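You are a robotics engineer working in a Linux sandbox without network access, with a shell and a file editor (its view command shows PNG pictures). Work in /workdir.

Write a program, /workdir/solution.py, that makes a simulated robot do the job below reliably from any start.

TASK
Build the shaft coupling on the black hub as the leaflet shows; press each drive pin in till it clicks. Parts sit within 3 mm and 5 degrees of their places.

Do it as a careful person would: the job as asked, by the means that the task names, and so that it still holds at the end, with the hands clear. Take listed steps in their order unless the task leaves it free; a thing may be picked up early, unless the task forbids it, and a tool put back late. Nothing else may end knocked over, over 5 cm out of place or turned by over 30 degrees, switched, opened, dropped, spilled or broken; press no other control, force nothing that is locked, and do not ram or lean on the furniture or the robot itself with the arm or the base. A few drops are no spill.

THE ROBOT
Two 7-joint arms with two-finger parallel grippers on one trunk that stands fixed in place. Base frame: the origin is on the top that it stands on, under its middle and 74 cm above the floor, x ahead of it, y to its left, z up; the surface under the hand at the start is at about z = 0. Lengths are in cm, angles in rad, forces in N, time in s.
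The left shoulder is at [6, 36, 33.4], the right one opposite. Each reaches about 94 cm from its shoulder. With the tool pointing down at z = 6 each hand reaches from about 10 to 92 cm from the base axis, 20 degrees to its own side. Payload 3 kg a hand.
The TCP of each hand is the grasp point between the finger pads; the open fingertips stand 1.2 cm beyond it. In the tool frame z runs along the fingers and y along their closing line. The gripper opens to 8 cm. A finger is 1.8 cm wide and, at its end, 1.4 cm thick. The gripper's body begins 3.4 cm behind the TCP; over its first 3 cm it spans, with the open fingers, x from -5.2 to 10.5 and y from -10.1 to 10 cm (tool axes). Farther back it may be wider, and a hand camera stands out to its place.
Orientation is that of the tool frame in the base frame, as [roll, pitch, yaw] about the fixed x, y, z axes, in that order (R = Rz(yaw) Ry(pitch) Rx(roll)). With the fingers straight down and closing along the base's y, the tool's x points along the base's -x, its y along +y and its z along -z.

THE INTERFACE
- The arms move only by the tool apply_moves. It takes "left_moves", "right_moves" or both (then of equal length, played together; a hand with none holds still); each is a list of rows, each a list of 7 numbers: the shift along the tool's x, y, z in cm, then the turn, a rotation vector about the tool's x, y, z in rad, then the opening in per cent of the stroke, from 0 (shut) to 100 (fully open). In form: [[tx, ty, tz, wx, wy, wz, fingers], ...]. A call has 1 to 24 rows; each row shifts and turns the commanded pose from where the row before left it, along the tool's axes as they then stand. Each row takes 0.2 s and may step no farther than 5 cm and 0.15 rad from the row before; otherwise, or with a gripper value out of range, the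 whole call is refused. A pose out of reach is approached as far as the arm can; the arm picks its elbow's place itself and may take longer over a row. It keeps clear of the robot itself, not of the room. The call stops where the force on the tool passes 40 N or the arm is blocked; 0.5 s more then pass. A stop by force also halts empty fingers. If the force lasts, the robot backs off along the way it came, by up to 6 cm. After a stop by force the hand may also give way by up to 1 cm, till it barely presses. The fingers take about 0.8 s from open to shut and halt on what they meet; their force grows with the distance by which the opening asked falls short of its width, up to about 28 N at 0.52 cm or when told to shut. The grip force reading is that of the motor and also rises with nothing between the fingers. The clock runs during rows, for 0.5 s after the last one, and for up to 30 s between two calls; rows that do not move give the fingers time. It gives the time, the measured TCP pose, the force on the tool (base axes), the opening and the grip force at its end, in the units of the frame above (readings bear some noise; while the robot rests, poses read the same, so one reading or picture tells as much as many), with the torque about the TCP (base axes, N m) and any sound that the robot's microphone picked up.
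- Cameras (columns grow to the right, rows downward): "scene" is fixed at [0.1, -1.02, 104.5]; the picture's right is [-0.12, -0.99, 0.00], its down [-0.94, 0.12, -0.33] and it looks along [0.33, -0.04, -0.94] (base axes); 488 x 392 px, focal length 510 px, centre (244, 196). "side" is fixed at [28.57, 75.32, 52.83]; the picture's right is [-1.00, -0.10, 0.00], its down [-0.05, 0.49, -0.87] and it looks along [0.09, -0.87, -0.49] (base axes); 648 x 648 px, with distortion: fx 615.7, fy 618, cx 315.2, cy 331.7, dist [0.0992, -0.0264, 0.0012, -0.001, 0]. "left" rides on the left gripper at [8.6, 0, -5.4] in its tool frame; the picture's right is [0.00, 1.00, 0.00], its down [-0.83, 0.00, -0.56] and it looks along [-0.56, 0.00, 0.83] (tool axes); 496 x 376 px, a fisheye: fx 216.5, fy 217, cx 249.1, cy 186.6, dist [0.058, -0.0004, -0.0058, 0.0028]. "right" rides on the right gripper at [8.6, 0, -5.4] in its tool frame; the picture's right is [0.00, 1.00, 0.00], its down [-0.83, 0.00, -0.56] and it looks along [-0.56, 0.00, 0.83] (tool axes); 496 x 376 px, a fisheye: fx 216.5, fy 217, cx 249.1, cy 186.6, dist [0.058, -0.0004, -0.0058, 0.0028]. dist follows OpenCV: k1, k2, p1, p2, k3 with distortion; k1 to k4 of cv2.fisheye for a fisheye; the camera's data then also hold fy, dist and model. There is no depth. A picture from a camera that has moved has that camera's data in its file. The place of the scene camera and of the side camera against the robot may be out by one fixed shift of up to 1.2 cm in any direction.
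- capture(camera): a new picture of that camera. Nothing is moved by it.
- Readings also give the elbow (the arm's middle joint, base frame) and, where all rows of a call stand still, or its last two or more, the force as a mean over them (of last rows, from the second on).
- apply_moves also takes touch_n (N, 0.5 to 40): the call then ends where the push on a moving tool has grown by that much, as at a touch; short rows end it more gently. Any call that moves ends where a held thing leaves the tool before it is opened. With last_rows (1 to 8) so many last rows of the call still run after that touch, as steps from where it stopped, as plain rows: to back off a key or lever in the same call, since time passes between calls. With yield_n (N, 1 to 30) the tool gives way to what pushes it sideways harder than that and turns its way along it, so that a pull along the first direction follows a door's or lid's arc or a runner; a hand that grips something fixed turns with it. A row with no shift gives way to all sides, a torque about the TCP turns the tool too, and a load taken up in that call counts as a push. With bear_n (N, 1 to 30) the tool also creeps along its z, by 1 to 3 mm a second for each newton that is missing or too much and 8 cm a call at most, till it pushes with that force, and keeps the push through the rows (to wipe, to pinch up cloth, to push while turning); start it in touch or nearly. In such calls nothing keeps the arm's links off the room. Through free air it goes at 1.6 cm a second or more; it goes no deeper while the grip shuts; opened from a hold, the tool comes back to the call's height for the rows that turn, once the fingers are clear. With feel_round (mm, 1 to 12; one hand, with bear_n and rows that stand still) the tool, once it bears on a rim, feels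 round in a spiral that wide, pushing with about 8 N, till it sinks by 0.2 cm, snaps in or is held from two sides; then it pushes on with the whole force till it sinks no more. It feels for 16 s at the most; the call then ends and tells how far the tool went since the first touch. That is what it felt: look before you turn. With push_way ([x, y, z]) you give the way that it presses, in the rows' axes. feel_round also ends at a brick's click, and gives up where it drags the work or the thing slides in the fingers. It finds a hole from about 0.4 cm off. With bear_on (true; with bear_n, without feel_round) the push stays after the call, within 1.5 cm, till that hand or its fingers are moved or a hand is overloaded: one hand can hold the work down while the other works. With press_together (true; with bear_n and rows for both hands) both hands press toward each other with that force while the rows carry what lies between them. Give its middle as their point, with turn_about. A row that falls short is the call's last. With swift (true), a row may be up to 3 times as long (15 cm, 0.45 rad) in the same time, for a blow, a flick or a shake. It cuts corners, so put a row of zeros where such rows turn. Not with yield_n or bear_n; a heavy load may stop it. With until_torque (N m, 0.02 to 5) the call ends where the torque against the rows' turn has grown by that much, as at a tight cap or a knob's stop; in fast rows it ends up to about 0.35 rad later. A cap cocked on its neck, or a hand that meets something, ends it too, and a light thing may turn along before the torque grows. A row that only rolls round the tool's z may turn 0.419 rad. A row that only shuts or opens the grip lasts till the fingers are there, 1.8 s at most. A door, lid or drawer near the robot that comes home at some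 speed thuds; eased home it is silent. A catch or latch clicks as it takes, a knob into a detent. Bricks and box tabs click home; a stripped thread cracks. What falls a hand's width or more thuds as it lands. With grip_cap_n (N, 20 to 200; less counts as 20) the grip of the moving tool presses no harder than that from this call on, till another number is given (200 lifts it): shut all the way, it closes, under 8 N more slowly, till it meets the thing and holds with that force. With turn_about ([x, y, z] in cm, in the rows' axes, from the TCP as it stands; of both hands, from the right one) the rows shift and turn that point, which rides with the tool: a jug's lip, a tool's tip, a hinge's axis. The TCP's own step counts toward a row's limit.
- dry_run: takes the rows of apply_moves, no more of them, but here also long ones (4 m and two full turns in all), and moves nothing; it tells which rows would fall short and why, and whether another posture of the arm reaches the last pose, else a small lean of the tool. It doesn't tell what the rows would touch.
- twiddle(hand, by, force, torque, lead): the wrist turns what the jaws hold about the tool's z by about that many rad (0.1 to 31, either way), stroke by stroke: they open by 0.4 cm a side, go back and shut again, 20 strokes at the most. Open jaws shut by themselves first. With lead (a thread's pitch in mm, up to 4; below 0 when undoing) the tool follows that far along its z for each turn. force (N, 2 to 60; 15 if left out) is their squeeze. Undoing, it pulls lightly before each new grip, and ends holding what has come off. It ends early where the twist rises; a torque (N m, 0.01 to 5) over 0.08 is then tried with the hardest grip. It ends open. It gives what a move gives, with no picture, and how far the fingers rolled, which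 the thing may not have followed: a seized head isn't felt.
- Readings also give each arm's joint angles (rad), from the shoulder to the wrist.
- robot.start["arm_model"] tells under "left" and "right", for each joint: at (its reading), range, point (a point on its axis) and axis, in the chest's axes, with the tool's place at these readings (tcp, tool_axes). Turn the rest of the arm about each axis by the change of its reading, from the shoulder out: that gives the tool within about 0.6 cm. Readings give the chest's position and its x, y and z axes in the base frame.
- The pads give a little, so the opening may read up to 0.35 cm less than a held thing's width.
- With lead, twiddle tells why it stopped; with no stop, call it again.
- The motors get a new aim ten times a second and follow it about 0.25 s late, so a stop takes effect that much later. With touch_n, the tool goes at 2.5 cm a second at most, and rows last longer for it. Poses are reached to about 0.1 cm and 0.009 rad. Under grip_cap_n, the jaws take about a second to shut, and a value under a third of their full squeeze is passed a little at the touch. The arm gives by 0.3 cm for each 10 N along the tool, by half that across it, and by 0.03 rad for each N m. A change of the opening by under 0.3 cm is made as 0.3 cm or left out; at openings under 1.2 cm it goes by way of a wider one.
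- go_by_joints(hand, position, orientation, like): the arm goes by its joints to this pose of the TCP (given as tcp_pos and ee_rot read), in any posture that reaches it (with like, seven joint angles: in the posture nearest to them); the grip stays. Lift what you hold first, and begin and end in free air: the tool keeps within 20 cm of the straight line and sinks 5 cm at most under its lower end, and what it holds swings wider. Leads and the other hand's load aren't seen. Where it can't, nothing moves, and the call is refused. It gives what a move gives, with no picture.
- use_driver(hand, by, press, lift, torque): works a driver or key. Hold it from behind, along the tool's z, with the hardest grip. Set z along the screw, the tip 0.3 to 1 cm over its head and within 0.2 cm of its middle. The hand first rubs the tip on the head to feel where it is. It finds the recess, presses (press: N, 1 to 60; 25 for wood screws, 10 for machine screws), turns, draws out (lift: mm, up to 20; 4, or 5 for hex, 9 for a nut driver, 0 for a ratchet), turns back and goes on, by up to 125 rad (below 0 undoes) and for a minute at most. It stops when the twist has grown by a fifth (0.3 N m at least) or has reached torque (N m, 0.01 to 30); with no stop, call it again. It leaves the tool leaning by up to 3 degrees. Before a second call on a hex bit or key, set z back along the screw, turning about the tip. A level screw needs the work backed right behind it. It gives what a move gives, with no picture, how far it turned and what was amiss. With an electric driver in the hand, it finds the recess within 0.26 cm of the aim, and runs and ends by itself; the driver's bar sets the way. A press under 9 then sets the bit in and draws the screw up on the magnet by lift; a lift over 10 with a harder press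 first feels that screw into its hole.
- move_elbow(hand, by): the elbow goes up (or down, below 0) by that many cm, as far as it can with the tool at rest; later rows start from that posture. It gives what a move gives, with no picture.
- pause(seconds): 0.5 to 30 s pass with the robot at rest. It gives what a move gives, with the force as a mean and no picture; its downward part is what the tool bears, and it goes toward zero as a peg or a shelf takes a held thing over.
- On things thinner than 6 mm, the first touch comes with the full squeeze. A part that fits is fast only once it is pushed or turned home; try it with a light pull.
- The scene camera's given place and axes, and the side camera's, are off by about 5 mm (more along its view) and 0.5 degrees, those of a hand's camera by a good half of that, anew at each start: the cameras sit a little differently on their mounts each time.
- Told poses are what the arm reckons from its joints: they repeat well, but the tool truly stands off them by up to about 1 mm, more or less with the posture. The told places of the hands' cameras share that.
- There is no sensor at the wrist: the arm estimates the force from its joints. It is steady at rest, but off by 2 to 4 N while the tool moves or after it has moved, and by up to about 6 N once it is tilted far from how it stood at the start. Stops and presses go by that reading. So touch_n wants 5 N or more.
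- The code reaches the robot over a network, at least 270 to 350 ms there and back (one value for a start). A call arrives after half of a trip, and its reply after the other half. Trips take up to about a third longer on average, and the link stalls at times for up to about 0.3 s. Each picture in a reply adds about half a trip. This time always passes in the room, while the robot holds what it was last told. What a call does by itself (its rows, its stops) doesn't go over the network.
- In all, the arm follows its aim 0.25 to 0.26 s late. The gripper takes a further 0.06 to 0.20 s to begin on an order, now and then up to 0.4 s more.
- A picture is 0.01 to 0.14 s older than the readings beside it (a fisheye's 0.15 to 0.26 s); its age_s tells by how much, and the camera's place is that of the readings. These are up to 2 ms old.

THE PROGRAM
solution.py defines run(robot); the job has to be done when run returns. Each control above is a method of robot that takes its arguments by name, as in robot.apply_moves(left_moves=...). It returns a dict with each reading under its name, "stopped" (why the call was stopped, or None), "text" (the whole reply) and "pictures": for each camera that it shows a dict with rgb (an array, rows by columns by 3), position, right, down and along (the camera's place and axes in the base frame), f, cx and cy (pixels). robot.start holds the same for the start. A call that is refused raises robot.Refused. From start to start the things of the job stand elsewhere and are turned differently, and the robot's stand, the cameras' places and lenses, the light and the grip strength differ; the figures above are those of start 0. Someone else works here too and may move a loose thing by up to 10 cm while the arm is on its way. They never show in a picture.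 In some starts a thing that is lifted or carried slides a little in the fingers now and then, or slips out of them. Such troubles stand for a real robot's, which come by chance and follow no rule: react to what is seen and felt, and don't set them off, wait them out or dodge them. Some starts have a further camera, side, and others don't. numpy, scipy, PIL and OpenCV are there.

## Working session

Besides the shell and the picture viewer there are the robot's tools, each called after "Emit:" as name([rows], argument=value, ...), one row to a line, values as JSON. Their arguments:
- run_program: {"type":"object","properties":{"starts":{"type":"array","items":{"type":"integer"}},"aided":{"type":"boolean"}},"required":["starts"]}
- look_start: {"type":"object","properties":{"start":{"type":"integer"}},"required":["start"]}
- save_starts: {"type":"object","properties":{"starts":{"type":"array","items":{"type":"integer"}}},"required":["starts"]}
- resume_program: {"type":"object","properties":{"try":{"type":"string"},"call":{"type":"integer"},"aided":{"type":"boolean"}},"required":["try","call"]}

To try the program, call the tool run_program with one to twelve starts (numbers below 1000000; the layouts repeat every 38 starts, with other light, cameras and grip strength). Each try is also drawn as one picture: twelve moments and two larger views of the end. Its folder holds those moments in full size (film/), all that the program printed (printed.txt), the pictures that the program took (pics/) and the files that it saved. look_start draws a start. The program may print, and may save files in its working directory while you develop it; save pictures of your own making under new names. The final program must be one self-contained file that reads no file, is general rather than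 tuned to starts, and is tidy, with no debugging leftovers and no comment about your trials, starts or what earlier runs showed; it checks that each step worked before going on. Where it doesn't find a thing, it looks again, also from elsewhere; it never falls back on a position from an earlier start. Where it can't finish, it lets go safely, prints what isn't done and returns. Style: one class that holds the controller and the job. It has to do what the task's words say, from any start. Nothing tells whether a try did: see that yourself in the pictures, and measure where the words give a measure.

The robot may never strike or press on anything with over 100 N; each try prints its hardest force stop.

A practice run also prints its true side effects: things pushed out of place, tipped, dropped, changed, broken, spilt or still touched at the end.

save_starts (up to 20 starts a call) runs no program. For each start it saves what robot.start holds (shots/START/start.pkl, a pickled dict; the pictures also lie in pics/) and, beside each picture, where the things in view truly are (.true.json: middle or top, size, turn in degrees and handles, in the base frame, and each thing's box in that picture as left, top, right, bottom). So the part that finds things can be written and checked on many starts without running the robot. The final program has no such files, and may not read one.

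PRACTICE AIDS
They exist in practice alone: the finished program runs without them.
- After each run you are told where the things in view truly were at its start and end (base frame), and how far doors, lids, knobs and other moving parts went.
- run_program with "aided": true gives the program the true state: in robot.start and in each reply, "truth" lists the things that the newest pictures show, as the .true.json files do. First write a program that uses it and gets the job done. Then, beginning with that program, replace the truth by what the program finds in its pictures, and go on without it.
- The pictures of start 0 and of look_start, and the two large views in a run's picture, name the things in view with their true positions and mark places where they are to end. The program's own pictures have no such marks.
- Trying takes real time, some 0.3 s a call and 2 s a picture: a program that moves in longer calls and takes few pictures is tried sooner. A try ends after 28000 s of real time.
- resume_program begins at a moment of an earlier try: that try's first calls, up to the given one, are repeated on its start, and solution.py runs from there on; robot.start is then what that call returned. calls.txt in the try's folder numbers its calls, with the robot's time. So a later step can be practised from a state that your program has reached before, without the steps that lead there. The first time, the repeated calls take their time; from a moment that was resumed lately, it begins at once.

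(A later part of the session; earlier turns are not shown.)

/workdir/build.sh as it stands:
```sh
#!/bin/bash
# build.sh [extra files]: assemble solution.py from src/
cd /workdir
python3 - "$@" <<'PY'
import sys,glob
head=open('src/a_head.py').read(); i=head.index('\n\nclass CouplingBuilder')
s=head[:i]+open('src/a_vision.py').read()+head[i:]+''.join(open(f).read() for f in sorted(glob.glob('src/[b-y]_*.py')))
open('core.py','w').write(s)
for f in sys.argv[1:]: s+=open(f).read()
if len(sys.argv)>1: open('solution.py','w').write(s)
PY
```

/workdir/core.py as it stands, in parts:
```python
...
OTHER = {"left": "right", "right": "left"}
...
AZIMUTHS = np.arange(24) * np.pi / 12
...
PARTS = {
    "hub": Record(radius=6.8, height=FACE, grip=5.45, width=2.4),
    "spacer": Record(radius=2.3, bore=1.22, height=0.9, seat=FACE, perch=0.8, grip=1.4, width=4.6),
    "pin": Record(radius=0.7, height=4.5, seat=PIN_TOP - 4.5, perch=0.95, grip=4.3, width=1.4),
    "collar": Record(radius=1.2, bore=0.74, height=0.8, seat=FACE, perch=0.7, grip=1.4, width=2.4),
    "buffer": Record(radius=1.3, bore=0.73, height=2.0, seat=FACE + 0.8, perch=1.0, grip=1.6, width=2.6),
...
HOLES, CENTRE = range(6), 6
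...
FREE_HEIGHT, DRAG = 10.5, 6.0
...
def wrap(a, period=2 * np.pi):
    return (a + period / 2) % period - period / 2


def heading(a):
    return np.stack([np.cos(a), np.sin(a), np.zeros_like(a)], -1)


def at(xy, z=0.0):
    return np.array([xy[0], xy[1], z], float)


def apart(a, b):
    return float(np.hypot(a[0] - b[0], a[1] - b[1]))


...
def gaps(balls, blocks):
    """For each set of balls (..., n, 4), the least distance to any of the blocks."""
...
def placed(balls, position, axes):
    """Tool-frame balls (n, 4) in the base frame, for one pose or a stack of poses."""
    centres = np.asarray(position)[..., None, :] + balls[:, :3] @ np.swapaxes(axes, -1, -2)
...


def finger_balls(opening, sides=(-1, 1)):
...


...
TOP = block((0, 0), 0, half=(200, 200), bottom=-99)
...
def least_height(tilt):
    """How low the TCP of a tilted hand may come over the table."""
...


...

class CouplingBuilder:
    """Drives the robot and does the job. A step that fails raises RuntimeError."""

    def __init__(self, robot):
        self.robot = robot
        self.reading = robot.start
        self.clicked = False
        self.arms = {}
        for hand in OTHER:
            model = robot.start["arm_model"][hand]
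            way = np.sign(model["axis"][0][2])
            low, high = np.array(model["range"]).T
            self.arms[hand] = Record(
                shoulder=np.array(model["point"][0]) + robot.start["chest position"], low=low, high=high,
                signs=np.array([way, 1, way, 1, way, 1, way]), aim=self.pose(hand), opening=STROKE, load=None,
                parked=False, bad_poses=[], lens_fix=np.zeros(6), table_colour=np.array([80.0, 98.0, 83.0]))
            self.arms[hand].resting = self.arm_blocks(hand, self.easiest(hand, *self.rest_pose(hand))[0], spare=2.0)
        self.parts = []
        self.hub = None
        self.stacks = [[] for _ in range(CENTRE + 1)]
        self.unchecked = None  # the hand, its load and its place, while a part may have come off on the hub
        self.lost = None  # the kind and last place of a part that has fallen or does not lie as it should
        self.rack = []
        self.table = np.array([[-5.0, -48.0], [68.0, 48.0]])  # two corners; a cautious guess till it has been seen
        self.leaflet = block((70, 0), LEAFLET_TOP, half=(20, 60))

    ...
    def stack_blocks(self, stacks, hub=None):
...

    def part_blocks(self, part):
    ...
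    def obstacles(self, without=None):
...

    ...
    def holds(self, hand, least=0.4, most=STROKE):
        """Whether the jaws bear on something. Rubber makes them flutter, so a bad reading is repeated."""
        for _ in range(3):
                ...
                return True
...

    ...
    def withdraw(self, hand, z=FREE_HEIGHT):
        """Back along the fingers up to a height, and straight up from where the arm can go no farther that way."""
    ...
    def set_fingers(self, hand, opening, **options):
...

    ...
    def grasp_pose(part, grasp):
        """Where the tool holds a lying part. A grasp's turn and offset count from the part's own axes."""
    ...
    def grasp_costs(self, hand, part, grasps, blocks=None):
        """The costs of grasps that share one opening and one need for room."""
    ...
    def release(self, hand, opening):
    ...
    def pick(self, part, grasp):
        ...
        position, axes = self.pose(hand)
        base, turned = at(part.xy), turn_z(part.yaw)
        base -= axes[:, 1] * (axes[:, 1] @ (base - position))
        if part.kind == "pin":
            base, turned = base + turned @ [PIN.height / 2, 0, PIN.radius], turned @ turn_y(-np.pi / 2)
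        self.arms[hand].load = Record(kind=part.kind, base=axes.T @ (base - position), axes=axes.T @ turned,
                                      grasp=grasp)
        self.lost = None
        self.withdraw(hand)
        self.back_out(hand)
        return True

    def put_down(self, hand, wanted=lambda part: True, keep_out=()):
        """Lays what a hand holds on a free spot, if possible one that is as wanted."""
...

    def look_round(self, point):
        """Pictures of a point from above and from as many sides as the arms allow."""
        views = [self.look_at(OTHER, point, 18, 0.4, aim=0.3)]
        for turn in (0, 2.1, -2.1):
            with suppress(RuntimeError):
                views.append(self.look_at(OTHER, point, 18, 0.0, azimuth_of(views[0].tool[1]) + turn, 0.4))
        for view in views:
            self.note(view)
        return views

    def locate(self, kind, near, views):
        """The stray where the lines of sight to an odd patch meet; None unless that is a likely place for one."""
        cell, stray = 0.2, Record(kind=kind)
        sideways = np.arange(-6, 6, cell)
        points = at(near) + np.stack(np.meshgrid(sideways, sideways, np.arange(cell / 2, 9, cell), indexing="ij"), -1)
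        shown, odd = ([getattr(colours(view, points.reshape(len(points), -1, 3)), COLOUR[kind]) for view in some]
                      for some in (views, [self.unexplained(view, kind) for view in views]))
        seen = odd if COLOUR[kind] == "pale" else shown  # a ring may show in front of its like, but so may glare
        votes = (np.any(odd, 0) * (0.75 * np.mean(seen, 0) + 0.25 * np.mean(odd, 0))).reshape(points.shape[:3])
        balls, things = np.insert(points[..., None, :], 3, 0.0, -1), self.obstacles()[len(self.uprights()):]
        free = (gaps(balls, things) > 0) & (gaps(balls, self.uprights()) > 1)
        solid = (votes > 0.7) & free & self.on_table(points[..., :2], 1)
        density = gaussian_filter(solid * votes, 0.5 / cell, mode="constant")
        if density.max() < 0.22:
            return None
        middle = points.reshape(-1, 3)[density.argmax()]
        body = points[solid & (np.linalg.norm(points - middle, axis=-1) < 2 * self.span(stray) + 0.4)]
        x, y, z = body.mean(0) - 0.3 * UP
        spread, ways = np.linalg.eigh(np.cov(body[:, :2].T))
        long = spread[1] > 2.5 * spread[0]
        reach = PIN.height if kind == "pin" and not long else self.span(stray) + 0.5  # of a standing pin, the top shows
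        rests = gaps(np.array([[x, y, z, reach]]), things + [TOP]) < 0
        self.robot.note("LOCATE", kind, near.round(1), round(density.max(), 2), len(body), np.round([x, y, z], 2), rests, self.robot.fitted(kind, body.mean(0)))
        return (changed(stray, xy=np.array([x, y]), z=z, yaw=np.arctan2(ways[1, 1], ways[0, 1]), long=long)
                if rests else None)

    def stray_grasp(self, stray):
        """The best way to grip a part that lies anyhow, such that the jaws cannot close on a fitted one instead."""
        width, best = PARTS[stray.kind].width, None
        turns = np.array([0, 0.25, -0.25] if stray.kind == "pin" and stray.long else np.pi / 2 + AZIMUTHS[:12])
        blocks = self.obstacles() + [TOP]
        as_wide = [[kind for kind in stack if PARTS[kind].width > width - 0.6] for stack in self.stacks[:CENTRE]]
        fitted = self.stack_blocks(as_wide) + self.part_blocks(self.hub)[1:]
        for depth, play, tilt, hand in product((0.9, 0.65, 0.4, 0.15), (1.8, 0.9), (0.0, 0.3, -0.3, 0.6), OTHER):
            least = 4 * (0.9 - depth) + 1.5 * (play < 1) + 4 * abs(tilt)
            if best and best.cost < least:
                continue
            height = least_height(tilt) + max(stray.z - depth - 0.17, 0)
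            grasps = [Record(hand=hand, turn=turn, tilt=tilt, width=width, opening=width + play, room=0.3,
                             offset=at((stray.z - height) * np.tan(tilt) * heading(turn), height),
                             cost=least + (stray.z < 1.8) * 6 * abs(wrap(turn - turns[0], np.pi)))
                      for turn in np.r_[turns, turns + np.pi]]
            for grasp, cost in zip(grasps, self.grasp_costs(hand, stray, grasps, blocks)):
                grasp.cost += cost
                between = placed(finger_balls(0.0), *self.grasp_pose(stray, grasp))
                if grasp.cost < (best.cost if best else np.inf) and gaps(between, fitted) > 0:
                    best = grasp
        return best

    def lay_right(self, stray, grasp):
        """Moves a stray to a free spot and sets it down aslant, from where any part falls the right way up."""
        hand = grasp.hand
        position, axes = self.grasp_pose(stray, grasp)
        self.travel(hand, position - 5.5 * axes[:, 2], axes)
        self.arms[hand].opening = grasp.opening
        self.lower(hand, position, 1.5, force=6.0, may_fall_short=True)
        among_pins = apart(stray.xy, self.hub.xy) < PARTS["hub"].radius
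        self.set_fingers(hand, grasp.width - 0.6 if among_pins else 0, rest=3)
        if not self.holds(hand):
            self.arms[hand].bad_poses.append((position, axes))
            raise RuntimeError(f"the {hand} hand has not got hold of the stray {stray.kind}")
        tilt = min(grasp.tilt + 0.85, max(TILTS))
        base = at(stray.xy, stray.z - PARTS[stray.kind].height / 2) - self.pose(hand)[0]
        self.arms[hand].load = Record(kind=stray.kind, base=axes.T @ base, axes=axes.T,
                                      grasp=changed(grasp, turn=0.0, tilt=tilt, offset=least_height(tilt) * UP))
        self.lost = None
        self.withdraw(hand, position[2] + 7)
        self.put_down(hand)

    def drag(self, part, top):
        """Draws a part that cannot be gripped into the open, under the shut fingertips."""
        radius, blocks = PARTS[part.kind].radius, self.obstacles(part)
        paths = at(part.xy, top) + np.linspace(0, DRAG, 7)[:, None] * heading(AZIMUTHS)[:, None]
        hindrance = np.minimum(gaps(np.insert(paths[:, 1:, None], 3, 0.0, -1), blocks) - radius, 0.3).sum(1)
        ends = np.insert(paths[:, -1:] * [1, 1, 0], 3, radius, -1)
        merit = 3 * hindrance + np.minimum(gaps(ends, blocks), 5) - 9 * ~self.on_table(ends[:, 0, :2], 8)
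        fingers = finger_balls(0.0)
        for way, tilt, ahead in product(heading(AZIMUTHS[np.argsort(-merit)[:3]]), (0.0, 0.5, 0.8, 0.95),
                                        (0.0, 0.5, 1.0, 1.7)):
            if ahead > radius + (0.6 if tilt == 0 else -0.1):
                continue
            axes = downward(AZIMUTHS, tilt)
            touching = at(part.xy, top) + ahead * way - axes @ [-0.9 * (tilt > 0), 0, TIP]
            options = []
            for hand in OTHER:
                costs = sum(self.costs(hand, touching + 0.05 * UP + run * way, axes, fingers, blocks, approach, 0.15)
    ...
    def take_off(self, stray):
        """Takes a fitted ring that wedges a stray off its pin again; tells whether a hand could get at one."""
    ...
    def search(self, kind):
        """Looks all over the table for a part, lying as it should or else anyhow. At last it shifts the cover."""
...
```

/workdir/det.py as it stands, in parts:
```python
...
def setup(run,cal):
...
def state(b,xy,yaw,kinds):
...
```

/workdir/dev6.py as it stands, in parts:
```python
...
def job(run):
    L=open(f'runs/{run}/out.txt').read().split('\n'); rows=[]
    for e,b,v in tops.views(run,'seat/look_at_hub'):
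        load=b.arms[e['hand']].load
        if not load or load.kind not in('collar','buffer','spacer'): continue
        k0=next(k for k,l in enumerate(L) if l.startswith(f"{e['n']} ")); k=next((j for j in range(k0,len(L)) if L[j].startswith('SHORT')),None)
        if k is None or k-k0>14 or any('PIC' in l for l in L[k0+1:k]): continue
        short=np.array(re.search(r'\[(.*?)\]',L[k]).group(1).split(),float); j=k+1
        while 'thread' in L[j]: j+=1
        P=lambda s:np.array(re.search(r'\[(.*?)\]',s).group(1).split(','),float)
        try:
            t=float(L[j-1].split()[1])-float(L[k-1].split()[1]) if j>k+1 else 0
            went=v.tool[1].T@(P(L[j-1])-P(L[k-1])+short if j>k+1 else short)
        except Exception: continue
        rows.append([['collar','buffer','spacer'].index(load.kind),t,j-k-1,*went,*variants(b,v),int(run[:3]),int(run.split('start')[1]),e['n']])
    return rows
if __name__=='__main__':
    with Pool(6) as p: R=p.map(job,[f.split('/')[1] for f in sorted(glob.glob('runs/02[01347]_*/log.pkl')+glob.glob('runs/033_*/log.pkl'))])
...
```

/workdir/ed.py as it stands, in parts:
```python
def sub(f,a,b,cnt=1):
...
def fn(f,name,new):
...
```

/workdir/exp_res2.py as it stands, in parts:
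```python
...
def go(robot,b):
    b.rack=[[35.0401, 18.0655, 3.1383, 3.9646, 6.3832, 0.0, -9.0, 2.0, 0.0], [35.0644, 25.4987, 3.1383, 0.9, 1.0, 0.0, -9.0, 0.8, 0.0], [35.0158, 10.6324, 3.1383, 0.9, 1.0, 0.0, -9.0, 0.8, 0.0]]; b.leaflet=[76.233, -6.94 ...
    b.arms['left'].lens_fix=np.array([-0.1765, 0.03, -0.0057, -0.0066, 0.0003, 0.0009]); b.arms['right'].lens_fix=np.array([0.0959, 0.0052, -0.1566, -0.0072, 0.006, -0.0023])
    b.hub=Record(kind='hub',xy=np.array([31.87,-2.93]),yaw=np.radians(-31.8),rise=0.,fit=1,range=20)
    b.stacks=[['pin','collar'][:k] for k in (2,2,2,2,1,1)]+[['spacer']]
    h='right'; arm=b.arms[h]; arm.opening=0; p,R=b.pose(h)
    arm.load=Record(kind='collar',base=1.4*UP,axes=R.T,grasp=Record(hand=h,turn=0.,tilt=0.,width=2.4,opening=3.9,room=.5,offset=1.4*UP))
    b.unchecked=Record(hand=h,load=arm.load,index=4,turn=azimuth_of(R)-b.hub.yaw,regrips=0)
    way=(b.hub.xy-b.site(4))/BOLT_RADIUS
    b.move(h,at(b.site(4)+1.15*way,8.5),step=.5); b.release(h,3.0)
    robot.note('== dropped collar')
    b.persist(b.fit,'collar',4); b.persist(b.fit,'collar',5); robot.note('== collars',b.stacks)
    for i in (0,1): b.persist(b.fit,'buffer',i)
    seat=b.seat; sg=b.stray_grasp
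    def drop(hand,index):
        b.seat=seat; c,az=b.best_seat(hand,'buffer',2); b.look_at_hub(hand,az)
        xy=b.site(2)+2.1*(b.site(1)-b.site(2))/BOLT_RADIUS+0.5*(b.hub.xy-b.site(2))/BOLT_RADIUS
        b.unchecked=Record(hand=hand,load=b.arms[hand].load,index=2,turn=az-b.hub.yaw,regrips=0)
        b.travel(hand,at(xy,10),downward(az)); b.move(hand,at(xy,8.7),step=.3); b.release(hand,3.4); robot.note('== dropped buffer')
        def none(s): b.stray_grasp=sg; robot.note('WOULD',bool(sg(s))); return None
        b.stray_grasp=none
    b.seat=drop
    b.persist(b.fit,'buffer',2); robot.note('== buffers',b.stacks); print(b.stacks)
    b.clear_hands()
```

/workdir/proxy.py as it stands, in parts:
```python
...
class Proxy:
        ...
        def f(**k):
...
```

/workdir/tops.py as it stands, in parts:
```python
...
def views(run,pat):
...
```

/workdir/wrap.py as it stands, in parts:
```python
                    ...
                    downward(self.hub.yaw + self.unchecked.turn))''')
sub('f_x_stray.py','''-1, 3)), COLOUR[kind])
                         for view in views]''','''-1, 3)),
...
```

View /workdir/v/a.png

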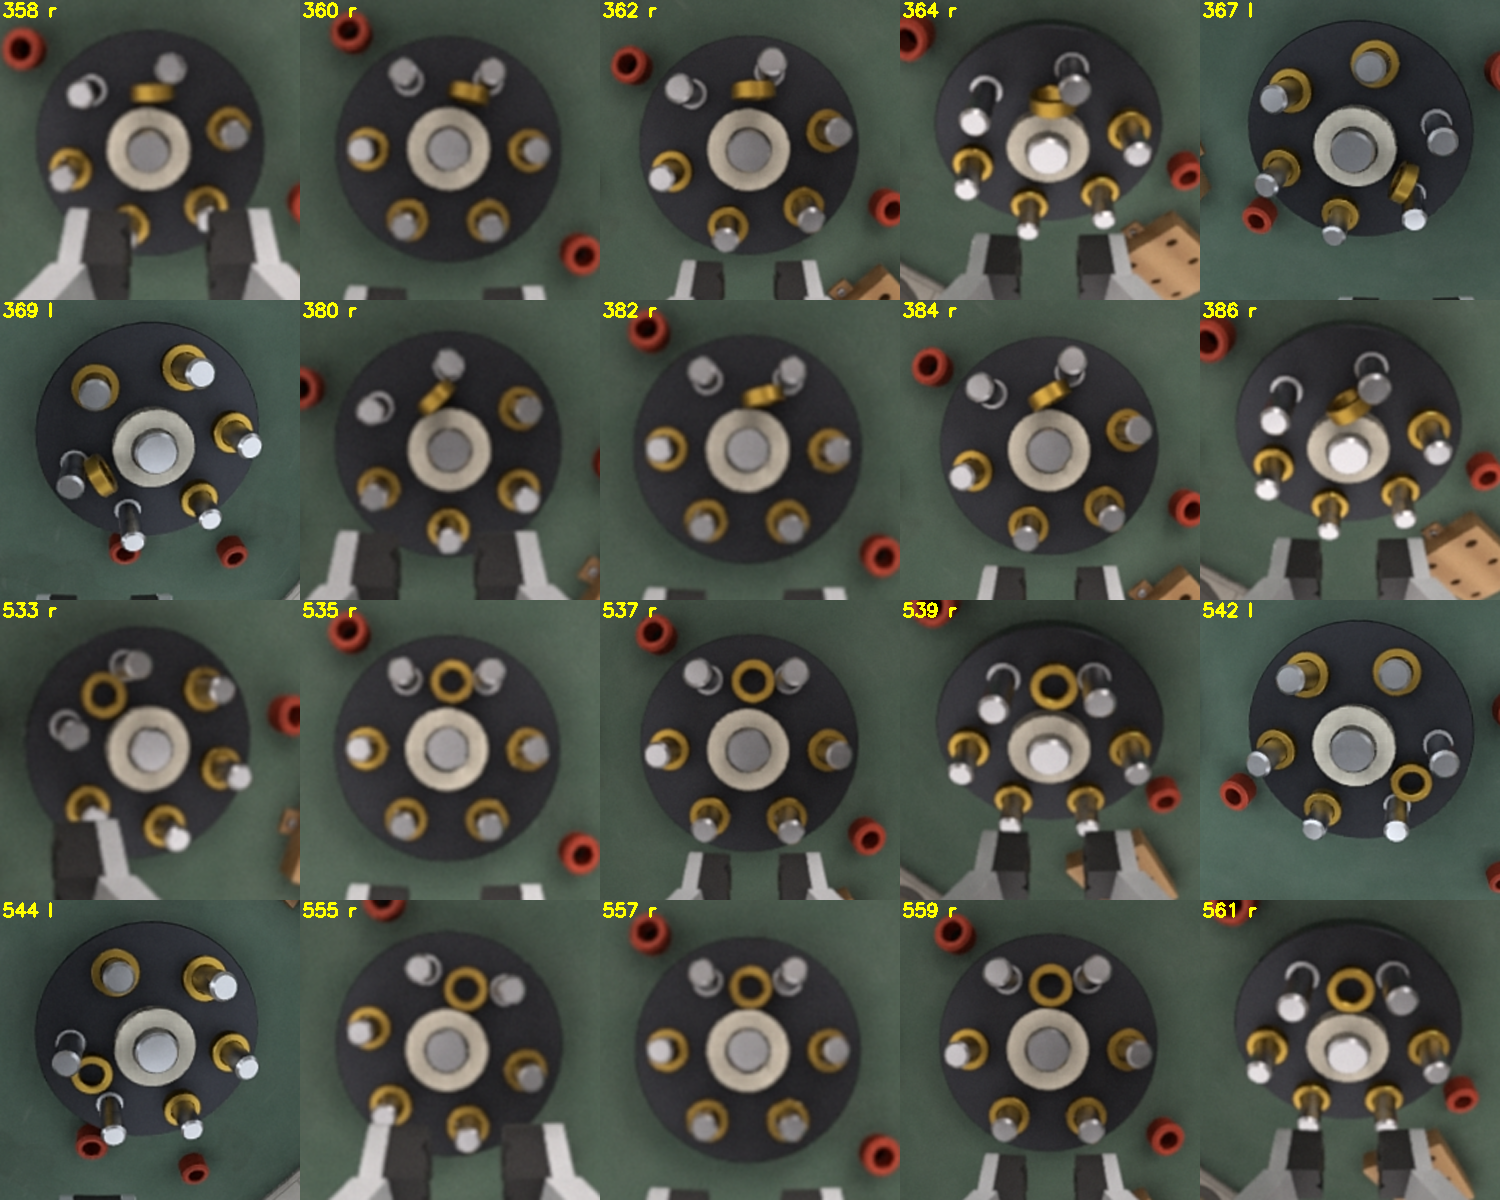

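```bash
cd /workdir; ./build.sh; cat > loc2.py <<'E'
import pickle,sys,glob,re,numpy as np,cv2,core as c,offl,det,tops
from multiprocessing import Pool
src=open('core.py').read().replace('        long = spread[1] > 2.5 * spread[0]\n','        long = spread[1] > 2.5 * spread[0]\n        self.dbg=(spread,body)\n')
m={}; exec(src,m)
def job(run):
    T=open(f'runs/{run}/out.txt').read().split('\n'); res=[]; groups=[]; last=None
    for e,b,v in tops.views(run,'look_round'):
        if last is None or e['n']-last>5 or len(groups[-1])==4: groups.append([])
        groups[-1].append((e,b,v)); last=e['n']
    seen=set()
    for g in groups:
        e,b,_=g[-1]; i=next(k for k,l in enumerate(T) if l.startswith(f"{e['n']} ")); l=next((l for l in T[i:i+6] if l.startswith('LOCATE')),None)
        if not l or not e['truth']: continue
        kind=l.split()[1]; near=np.array(re.search(r'\[(.*?)\]',l).group(1).split(),float)
        if kind not in('collar','buffer'): continue
        b.robot.fitted=lambda *a:0
        s=m['CouplingBuilder'].locate(b,kind,near,[x[2] for x in g])
        if not s: continue
        p=np.r_[s.xy,s.z]; t=min((t for x in g for t in x[0]['truth'] if kind in t['name']),key=lambda t:np.linalg.norm(t['centre']-p),default=None)
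        if t is None: continue
        key=(kind,*np.round(np.array(t['centre'])*2))
        if key in seen: continue
        seen.add(key); sp,body=b.dbg
        res.append(f"{kind} tilt {t['tilt']:3} true z {t['centre'][2]:.1f} err {np.round(p-t['centre'],2)} sd {np.sqrt(sp).round(2)} ratio {sp[1]/sp[0]:.1f} yaw {np.degrees(s.yaw)%180:.0f} zq {np.percentile(body[:,2],[5,50,95]).round(1)} nv {len(g)} {run} {e['n']}")
    return res
if __name__=='__main__':
    with Pool(6) as p: R=p.map(job,[f.split('/')[1] for f in sorted(glob.glob('runs/0[23]*_*/log.pkl')) if 'LOCATE' in open(f.replace('log.pkl','out.txt')).read()])
    for x in sorted(x for r in R for x in r): print(x)
E
time python3 loc2.py
```

```text
buffer tilt   0 true z 2.8 err [-0.2  -0.05  0.23] sd [0.64 0.7 ] ratio 1.2 yaw 47 zq [1.9 3.3 5.1] nv 4 023_start72 712
buffer tilt   0 true z 4.8 err [-0.09  0.08  0.1 ] sd [0.66 0.69] ratio 1.1 yaw 140 zq [3.5 5.1 7.1] nv 4 023_start75 688
buffer tilt  64 true z 5.5 err [-0.08 -0.04 -0.24] sd [0.61 0.64] ratio 1.1 yaw 16 zq [4.1 5.5 7.1] nv 4 023_start47 517
buffer tilt  79 true z 5.4 err [-0.   -0.02 -0.23] sd [0.61 0.61] ratio 1.0 yaw 53 zq [4.1 5.5 7.1] nv 4 023_start47 539
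buffer tilt  90 true z 1.3 err [ 0.03 -0.03  0.41] sd [0.57 0.68] ratio 1.4 yaw 176 zq [0.1 1.9 4.1] nv 4 023_start72 958
buffer tilt  90 true z 1.3 err [ 0.03 -0.05  0.28] sd [0.61 0.69] ratio 1.3 yaw 161 zq [0.1 1.7 3.9] nv 4 023_start72 935
buffer tilt  90 true z 1.3 err [ 0.04 -0.03  0.37] sd [0.56 0.73] ratio 1.7 yaw 153 zq [0.1 1.9 4.1] nv 4 023_start72 869
buffer tilt  90 true z 1.3 err [ 0.09 -0.01  0.35] sd [0.58 0.71] ratio 1.5 yaw 158 zq [0.1 1.9 4.1] nv 4 023_start72 891
buffer tilt  90 true z 1.3 err [-0.    0.03  0.38] sd [0.59 0.71] ratio 1.4 yaw 163 zq [0.1 1.9 4.1] nv 4 023_start72 913
buffer tilt  90 true z 1.3 err [-0.02  0.07  0.25] sd [0.55 0.68] ratio 1.5 yaw 179 zq [0.1 1.7 3.9] nv 4 023_start72 1001
buffer tilt  90 true z 1.3 err [-0.03  0.11  0.14] sd [0.57 0.66] ratio 1.3 yaw 62 zq [0.1 1.7 3.7] nv 4 023_start69 1059
buffer tilt  90 true z 1.3 err [-0.05  0.03  0.36] sd [0.57 0.68] ratio 1.4 yaw 2 zq [0.1 1.9 4.1] nv 4 023_start72 979
buffer tilt  90 true z 1.3 err [-0.05  0.06  0.23] sd [0.56 0.66] ratio 1.4 yaw 124 zq [0.1 1.7 3.9] nv 4 023_start69 766
buffer tilt  90 true z 1.3 err [-0.17  0.02  0.06] sd [0.56 0.65] ratio 1.3 yaw 148 zq [0.1 1.5 3.5] nv 4 023_start72 1037
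buffer tilt  90 true z 1.3 err [0.07 0.01 0.13] sd [0.54 0.64] ratio 1.4 yaw 83 zq [0.1 1.7 3.7] nv 4 023_start47 594
buffer tilt  90 true z 3.3 err [ 0.11 -0.03  0.05] sd [0.58 0.68] ratio 1.4 yaw 149 zq [2.1 3.5 5.5] nv 4 023_start47 680
buffer tilt  90 true z 5.1 err [-0.1  -0.01 -0.14] sd [0.63 0.67] ratio 1.1 yaw 175 zq [3.7 5.1 7.1] nv 4 023_start56 949
buffer tilt  90 true z 5.1 err [-0.14 -0.02 -0.1 ] sd [0.64 0.68] ratio 1.1 yaw 126 zq [3.9 5.3 7.1] nv 4 023_start56 901
buffer tilt  90 true z 5.1 err [-0.18 -0.04 -0.26] sd [0.56 0.72] ratio 1.6 yaw 128 zq [3.5 5.1 6.9] nv 4 023_start72 846
buffer tilt  90 true z 5.1 err [-0.29 -0.03 -0.11] sd [0.57 0.63] ratio 1.2 yaw 124 zq [3.9 5.3 7.1] nv 4 023_start72 825
buffer tilt  98 true z 5.2 err [-0.08 -0.06 -0.1 ] sd [0.57 0.61] ratio 1.1 yaw 132 zq [3.9 5.3 7.1] nv 4 023_start69 958
buffer tilt 102 true z 5.2 err [-0.09 -0.1  -0.13] sd [0.58 0.63] ratio 1.2 yaw 114 zq [3.9 5.3 7.1] nv 4 023_start69 980
buffer tilt 129 true z 5.4 err [ 0.05 -0.04 -0.13] sd [0.63 0.68] ratio 1.2 yaw 46 zq [4.1 5.5 7.3] nv 4 023_start69 916
buffer tilt 131 true z 5.3 err [ 0.11  0.03 -0.08] sd [0.63 0.67] ratio 1.1 yaw 44 zq [4.1 5.5 7.3] nv 4 023_start69 937
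buffer tilt 144 true z 5.6 err [ 0.05 -0.05 -0.2 ] sd [0.66 0.71] ratio 1.2 yaw 47 zq [4.1 5.7 7.5] nv 4 023_start69 853
collar tilt   0 true z 4.2 err [-0.13  0.    0.42] sd [0.64 0.67] ratio 1.1 yaw 168 zq [3.9 4.7 6.3] nv 4 023_start56 423
collar tilt   0 true z 4.2 err [-0.2   0.02  0.24] sd [0.64 0.69] ratio 1.2 yaw 66 zq [3.9 4.5 6.1] nv 4 023_start56 666
collar tilt   0 true z 4.2 err [0.06 0.07 0.4 ] sd [0.63 0.66] ratio 1.1 yaw 93 zq [3.9 4.7 6.3] nv 4 037_start168 214
collar tilt   0 true z 4.2 err [0.06 0.08 0.39] sd [0.6  0.67] ratio 1.2 yaw 142 zq [3.9 4.7 6.3] nv 4 037_start168 280
collar tilt   0 true z 4.2 err [0.07 0.1  0.37] sd [0.65 0.66] ratio 1.0 yaw 86 zq [3.9 4.7 6.3] nv 4 037_start168 236
collar tilt   0 true z 4.2 err [0.08 0.04 0.38] sd [0.6  0.66] ratio 1.2 yaw 137 zq [3.9 4.7 6.3] nv 4 037_start168 324
collar tilt  28 true z 4.7 err [-0.17  0.02 -0.08] sd [0.58 0.67] ratio 1.3 yaw 174 zq [3.9 4.9 6.1] nv 4 023_start56 645
collar tilt  90 true z 1.2 err [0.02 0.06 0.09] sd [0.32 0.59] ratio 3.4 yaw 42 zq [0.1 1.5 3.3] nv 4 023_start56 561
collar tilt  90 true z 5.0 err [ 0.04  0.05 -0.13] sd [0.32 0.52] ratio 2.7 yaw 135 zq [3.9 5.1 6.5] nv 4 037_start168 39
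collar tilt 180 true z 4.2 err [-0.15  0.04  0.22] sd [0.56 0.75] ratio 1.7 yaw 90 zq [3.9 4.5 6.3] nv 4 023_start76 481
real	0m23.250s
user	0m38.210s
sys	0m5.088s
```

```bash
cd /workdir; python3 - <<'E'
from ed import *
sub('f_x_stray.py','''        long = spread[1] > 2.5 * spread[0]
''','''        long = spread[1] > (2.1 if kind == "collar" else 2.5) * spread[0]
        z -= 0.33 * (kind == "collar" and not long)  # the lines of sight also meet above a flat thing
''')
fn('f_x_stray.py','stray_grasp','''
    def tried_before(self, action, xy, azimuths):
        """How often an action has been tried at about this place, in about each of the directions."""
        return sum((np.abs(wrap(azimuths - azimuth)) < 0.6 for what, place, azimuth in self.tried
                    if what == action and apart(place, xy) < 1), 0 * azimuths)

    @staticmethod
    def holds_on_stray(stray):
        """The ways to hold a part that lies anyhow, as (width, turns); on the open table the first turn is best."""
        shape, skews = PARTS[stray.kind], np.array([0, 0.25, -0.25])
        if stray.long and stray.kind == "pin":
            return [(shape.width, skews)]
        if stray.long and stray.kind == "collar":
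            return [(shape.width, np.pi / 2 + skews / 2), (shape.height, skews)]
        return [(shape.width, np.pi / 2 + AZIMUTHS[:12])]

    def stray_grasp(self, stray):
        """The best new way to grip a stray, such that the jaws cannot close on a fitted part instead."""
        blocks, best = self.obstacles() + [TOP], None
        for (width, turns), depth, play, tilt, hand in product(self.holds_on_stray(stray), (0.9, 0.65, 0.4, 0.15),
                                                               (1.8, 0.9), (0.0, 0.3, -0.3, 0.6), OTHER):
            least = 4 * (0.9 - depth) + 1.5 * (play < 1) + 4 * abs(tilt) + 4 * (width < PARTS[stray.kind].width)
            if best and best.cost < least:
                continue
            height = least_height(tilt) + max(stray.z - depth - 0.17, 0)
            grasps = [Record(hand=hand, turn=turn, tilt=tilt, width=width, opening=width + play, room=0.3,
                             offset=at((stray.z - height) * np.tan(tilt) * heading(turn), height),
                             cost=least + (stray.z < 1.8) * 6 * abs(wrap(turn - turns[0], np.pi)))
                      for turn in np.r_[turns, turns + np.pi]]
            as_wide = [[kind for kind in stack if PARTS[kind].width > width - 0.6] for stack in self.stacks[:CENTRE]]
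            fitted = self.stack_blocks(as_wide) + self.part_blocks(self.hub)[1:]
            for grasp, cost in zip(grasps, self.grasp_costs(hand, stray, grasps, blocks)):
                grasp.cost += cost
                if (grasp.cost < (best.cost if best else np.inf)
                        and not self.tried_before("grip", stray.xy, stray.yaw + grasp.turn)
                        and gaps(placed(finger_balls(0.0), *self.grasp_pose(stray, grasp)), fitted) > 0):
                    best = grasp
        return best
''')
sub('f_x_stray.py','''        among_pins = apart(stray.xy, self.hub.xy) < PARTS["hub"].radius
        self.set_fingers(hand, grasp.width - 0.6 if among_pins else 0, rest=3)
        if not self.holds(hand):
            self.arms[hand].bad_poses.append((position, axes))
''','''        by_a_pin = gaps(placed(finger_balls(0.0), position, axes), self.stack_blocks(self.stacks[:CENTRE])) < 0.1
        self.set_fingers(hand, grasp.width - 0.6 if by_a_pin else 0, rest=3)
        if not self.holds(hand):
            self.tried += [("grip", stray.xy, stray.yaw + grasp.turn + flip) for flip in (0, np.pi)]
            self.release(hand, grasp.opening)
''')
sub('f_x_stray.py','''        fingers = finger_balls(0.0)
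        for way, tilt''','''        merit -= 6 * self.tried_before("drag", part.xy, AZIMUTHS)
        fingers = finger_balls(0.0)
        for way, tilt''')
sub('f_x_stray.py','''                self.withdraw(hand)
                part.xy = part.xy + DRAG''','''                self.withdraw(hand)
                self.tried = [try_ for try_ in self.tried if try_[0] == "drag"]
                self.tried.append(("drag", part.xy, np.arctan2(way[1], way[0])))
                part.xy = part.xy + DRAG''')
sub('f_x_stray.py','''        self.unchecked = None
        self.put_down(hand)''','''        self.unchecked, self.tried = None, []
        self.put_down(hand)''')
sub('a_head.py','''        self.rack = []
''','''        self.tried = []  # the empty grips and the drags on strays: what was done, where and in which direction
        self.rack = []
''')
E
./build.sh; awk 'length>120' core.py | grep -v robot.note; cat > plan2.py <<'E'
import numpy as np,core as c,det,offl,time
class Stop(Exception): pass
class R(offl.R0):
    def note(s,*a):
        print('    ',*a)
        if a[0] in('DRAG','TAKE OFF'): raise Stop
def show(b,tag,kind,p,long=False,yaw=0.):
    s=c.Record(kind=kind,xy=np.array(p[:2]),z=p[2],yaw=np.radians(yaw),long=long); b.tried=[]; b.robot=R(); print(tag); t=time.time()
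    while True:
        g=b.stray_grasp(s)
        if not g: break
        print('    grip',g.hand,round(np.degrees(g.turn)),g.tilt,g.width,round(g.opening,1),g.offset.round(2),round(g.cost,1),'bypin',c.gaps(c.placed(c.finger_balls(0.0), *b.grasp_pose(s,g)), b.stack_blocks(b.stacks[:6])).round(2))
        b.tried+=[('grip',s.xy,s.yaw+g.turn+f) for f in(0,np.pi)]
    for f in (lambda:b.take_off(s),lambda:b.drag(s,s.z+min(c.PARTS[kind].radius,c.PARTS[kind].height/2))):
        try: f()
        except Stop: pass
        except RuntimeError as e: print('    ',e)
    print('    t',round(time.time()-t,1))
b,P=det.setup('034_start168',23)
det.state(b,(31.87,-2.93),-31.8,[2,2,2,2,1,1]); show(b,'edge','collar',(29.43,-5.14,4.88),True,135); show(b,'edge2','collar',(29.75,-5.07,4.86),True,160);show(b,'flat','collar',(29.76,-6.13,4.28))
det.state(b,(31.87,-2.93),-31.8,[2,2,2,2,2,1]); show(b,'168 trapped','collar',(29.11,-4.24,4.9),True,118); show(b,'flat','collar',(29.9,-6.2,4.28))
b,P=det.setup('034_start165',53)
det.state(b,(20.4,7.85),17,[3,3,3,2,2,2]); show(b,'165 free','buffer',(16.9,7.9,5.2))
for k in ([3,3,3,3,3,2],[3,3,2,3,3,2],[3,3,3,2,3,2],[3,3,2,2,3,2]):
    det.state(b,(20.25,7.75),17,k); show(b,f'165 {k}','buffer',(17.11,8.49,5.1))
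E
python3 plan2.py
```

```text
edge
     DRAG collar [29.43 -5.14] 5.28 [-0. -1.  0.] 0.0 0.5 left
    t 1.2
edge2
     DRAG collar [29.75 -5.07] 5.26 [-0.26 -0.97  0.  ] 0.0 0.0 left
    t 1.2
flat
     DRAG collar [29.76 -6.13] 4.68 [-0.5  -0.87  0.  ] 0.0 0.0 left
    t 1.2
168 trapped
    grip left 277 0.6 2.4 3.3 [-0.12  0.92  6.25] 9.5 bypin -0.48
     TAKE OFF collar 4 left 1.05
     DRAG collar [29.11 -4.24] 5.3 [-0.87  0.5   0.  ] 0.0 1.7 left
    t 2.6
flat
     TAKE OFF collar 4 left 3.67
     DRAG collar [29.9 -6.2] 4.68 [-0.5  -0.87  0.  ] 0.0 0.0 left
    t 1.2
165 free
    grip right 420 0.3 2.6 4.4 [-0.2  -0.34  6.46] 7.3 bypin -0.32
     TAKE OFF buffer 2 right 3.93
     DRAG buffer [16.9  7.9] 6.2 [-0.87  0.5   0.  ] 0.0 0.5 right
    t 3.0
165 [3, 3, 3, 3, 3, 2]
     TAKE OFF buffer 2 right 4.19
     DRAG buffer [17.11  8.49] 6.1 [-0.97  0.26  0.  ] 0.5 0.0 left
    t 2.3
165 [3, 3, 2, 3, 3, 2]
     TAKE OFF buffer 3 right 4.19
     DRAG buffer [17.11  8.49] 6.1 [-0.87  0.5   0.  ] 0.0 0.0 right
    t 1.5
165 [3, 3, 3, 2, 3, 2]
     TAKE OFF buffer 2 right 4.19
     DRAG buffer [17.11  8.49] 6.1 [-1.  0.  0.] 0.0 0.0 right
    t 1.6
165 [3, 3, 2, 2, 3, 2]
    grip left 405 0.6 2.6 3.5 [-0.65 -0.65  6.45] 10.8 bypin -0.11
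     DRAG buffer [17.11  8.49] 6.1 [-0.97  0.26  0.  ] 0.0 0.0 right
    t 2.7
```

```bash
cd /workdir; sed -i "s/ b.persist(b.fit,'collar',5);//" exp_res2.py; ./build.sh proxy.py model.py exp_res2.py; python3 -c "import solution"
```

```text
(no output)
```

Emit:
resume_program(try="034_start168", call=330, aided=true)

```text
start 168: the program ran to its end; ended at 1484 s after 291 calls; force stops 1, the hardest at 40 N; side effects: none; picture: runs/038_start168/film.png
truly, at the start (base frame, cm): driving hub middle [32.0, -3.0, 2.7], turned -90.0 degrees; brass collar middle [54.4, 26.4, 0.4], turned -165.0 degrees; rubber buffer middle [33.5, -13.1, 1.0], turned 70.0 degrees; brass collar middle [42.6, 11.4, 0.4], turned 130.0 degrees; rubber buffer middle [18.5, -15.0, 1.0], turned -165.0 degrees; brass collar middle [57.1, 20.3, 0.4], turned -106.0 degrees; rubber buffer middle [43.6, -11.3, 1.0], turned -81.0 degrees; brass collar middle [47.8, 3.6, 0.4], turned -3.0 degrees; rubber buffer middle [25.3, -27.3, 1.0], turned 106.0 degrees; brass collar middle [60.4, 28.9, 0.4], turned -15.0 degrees; rubber buffer middle [27.6, 7.6, 1.0], turned 62.0 degrees; brass collar middle [52.3, -2.1, 0.4], turned 142.0 degrees; rubber buffer middle [17.6, -22.5, 1.0], turned 102.0 degrees; nylon spacer middle [51.0, 10.2, 0.5], turned -175.0 degrees; driven hub middle [41.2, -30.4, 2.3], turned -61.0 degrees; drive pin middle [26.9, 18.2, 0.7], turned 116.0 degrees
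truly, at the end (base frame, cm): driving hub middle [31.9, -3.0, 2.7], turned -90.0 degrees; brass collar middle [29.3, -5.1, 5.0], turned 142.0 degrees; rubber buffer middle [33.5, -13.1, 1.0], turned 70.0 degrees; brass collar middle [36.0, -0.7, 4.2], turned 129.0 degrees; rubber buffer middle [18.5, -15.0, 1.0], turned -165.0 degrees; brass collar middle [27.9, -0.7, 4.2], turned 73.0 degrees; rubber buffer middle [43.6, -11.3, 1.0], turned -81.0 degrees; brass collar middle [35.9, -5.4, 4.2], turned 115.0 degrees; rubber buffer middle [25.3, -27.3, 1.0], turned 106.0 degrees; brass collar middle [60.4, 28.9, 0.4], turned -15.0 degrees; rubber buffer middle [27.6, 7.6, 1.0], turned 62.0 degrees; brass collar middle [32.0, 1.7, 4.2], turned -130.0 degrees; rubber buffer middle [17.6, -22.5, 1.0], turned 102.0 degrees; nylon spacer middle [31.9, -3.1, 4.3], turned -56.0 degrees; driven hub middle [41.2, -30.4, 2.3], turned -61.0 degrees; drive pin middle [31.9, 1.7, 4.7], turned 111.0 degrees
Trouble: the right hand has not got hold of the collar
Trouble: no hand can get at the collar
Trouble: no hand can get at the collar
Trouble: no hand can get at the collar
Trouble: no hand can get at the collar
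Trouble: no hand can get at the collar
Trouble: no hand can get at the collar
Trouble: no hand can get at the collar
Trouble: no hand can get at the collar
Trouble: no hand can get at the collar
Trouble: no hand can get at the collar
Trouble: no hand can get at the collar
Trouble: no hand can get at the collar
Trouble: no hand can get at the collar
Trouble: no hand can get at the collar
Trouble: no hand can get at the collar
Trouble: no hand can get at the collar
Traceback (most recent call last):
  File "solution.py", line 1761, in run
    try: go(robot,b)
         ~~^^^^^^^^^
  File "solution.py", line 1775, in go
    b.persist(b.fit,'collar',4); robot.note('== collars',b.stacks)
    ~~~~~~~~~^^^^^^^^^^^^^^^^^^
  File "solution.py", line 1668, in persist
    raise RuntimeError(f"{step.__name__} fails time after time")
RuntimeError: fit fails time after time
```

```bash
cd /workdir; grep -nE "LOCATE|TROUBLE|PRESS|SHOWS|==|DRAG|TAKE|lay_right/(lower|set_f)|stopped" runs/038_start168/out.txt | cut -c1-250 | head -24; grep "     m hub" runs/038_start168/out.txt | head
```

```text
3:== dropped collar
11:9 770.2 go/persist/fit/check_again/check_seat/press/lower/move r [27.87, -5.34, 7.11] F [1.2, -1.4, 2.2] w 1.89 0.1 stopped in row 9 (right hand): the force on the tool changed by as much as was asked; the commanded pose now lies on the row's line
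12:PRESS collar False 1.31
14:SHOWS collar 4 False 1.31 [([0.92, 0.7, 5.0], 90)]
23:TROUBLE the right hand has not got hold of the collar
31:25 800.1 go/persist/fit/check_again/check_seat/press/lower/move r [27.9, -5.31, 5.0] F [0.3, -2.5, 2.1] w 1.89 0.2 stopped in row 13 (right hand): the force on the tool passed its limit at 40 N (the readings are from after the stop); the commanded
32:PRESS collar False -0.8
34:SHOWS collar 4 False -0.8 [([1.39, 0.21, 5.0], 90)]
48:LOCATE collar [29.5 -5.1  2.5] 0.65 705 [29.41 -5.11  4.93] True [([-0.11, 0.01, 5.0], 90)]
49:DRAG collar [29.41 -5.11] 5.33 [-0. -1.  0.] 0.0 1.7 left
53:43 841.0 go/persist/fit/find_lost/rescue/drag/lower/move l [29.44, -6.85, 7.3] F [-1.8, -2.6, 0.7] w 0.0 24.3 stopped in row 7 (left hand): the force on the tool changed by as much as was asked; the commanded pose now lies on the row's line, as fa
71:LOCATE collar [29.5 -4.4  2.5] 0.66 723 [29.41 -5.08  4.88] True [([-0.11, -0.02, 5.0], 90)]
72:DRAG collar [29.41 -5.08] 5.28 [-0. -1.  0.] 0.0 1.7 left
76:64 891.0 go/persist/fit/find_lost/rescue/drag/lower/move l [29.44, -6.85, 7.32] F [-0.6, -2.2, -1.8] w 0.0 24.7 stopped in row 7 (left hand): the force on the tool changed by as much as was asked; the commanded pose now lies on the row's line, as 
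94:LOCATE collar [29.4 -4.4  2.5] 0.66 740 [29.4  -5.1   4.88] True [([-0.1, -0.0, 5.0], 90)]
95:TROUBLE no hand can get at the collar
110:LOCATE collar [29.3 -5.2  2.5] 0.64 693 [29.41 -5.09  4.9 ] True [([-0.11, -0.01, 5.0], 90)]
111:TROUBLE no hand can get at the collar
126:LOCATE collar [29.3 -5.1  2.5] 0.64 694 [29.42 -5.09  4.89] True [([-0.12, -0.01, 5.0], 90)]
127:TROUBLE no hand can get at the collar
142:LOCATE collar [29.3 -5.1  2.5] 0.64 694 [29.41 -5.11  4.85] True [([-0.11, 0.01, 5.0], 90)]
143:TROUBLE no hand can get at the collar
158:LOCATE collar [29.3 -5.1  2.5] 0.64 700 [29.39 -5.1   4.88] True [([-0.09, 0.0, 5.0], 90)]
159:TROUBLE no hand can get at the collar
     m hub 1 [31.93 -3.  ] -0.531 rise -0.03 fit 0.63 ('err', [0.03, -0.0])
     m hub 1 [31.97 -3.01] -0.531 rise -0.01 fit 0.63 ('err', [0.07, -0.01])
```

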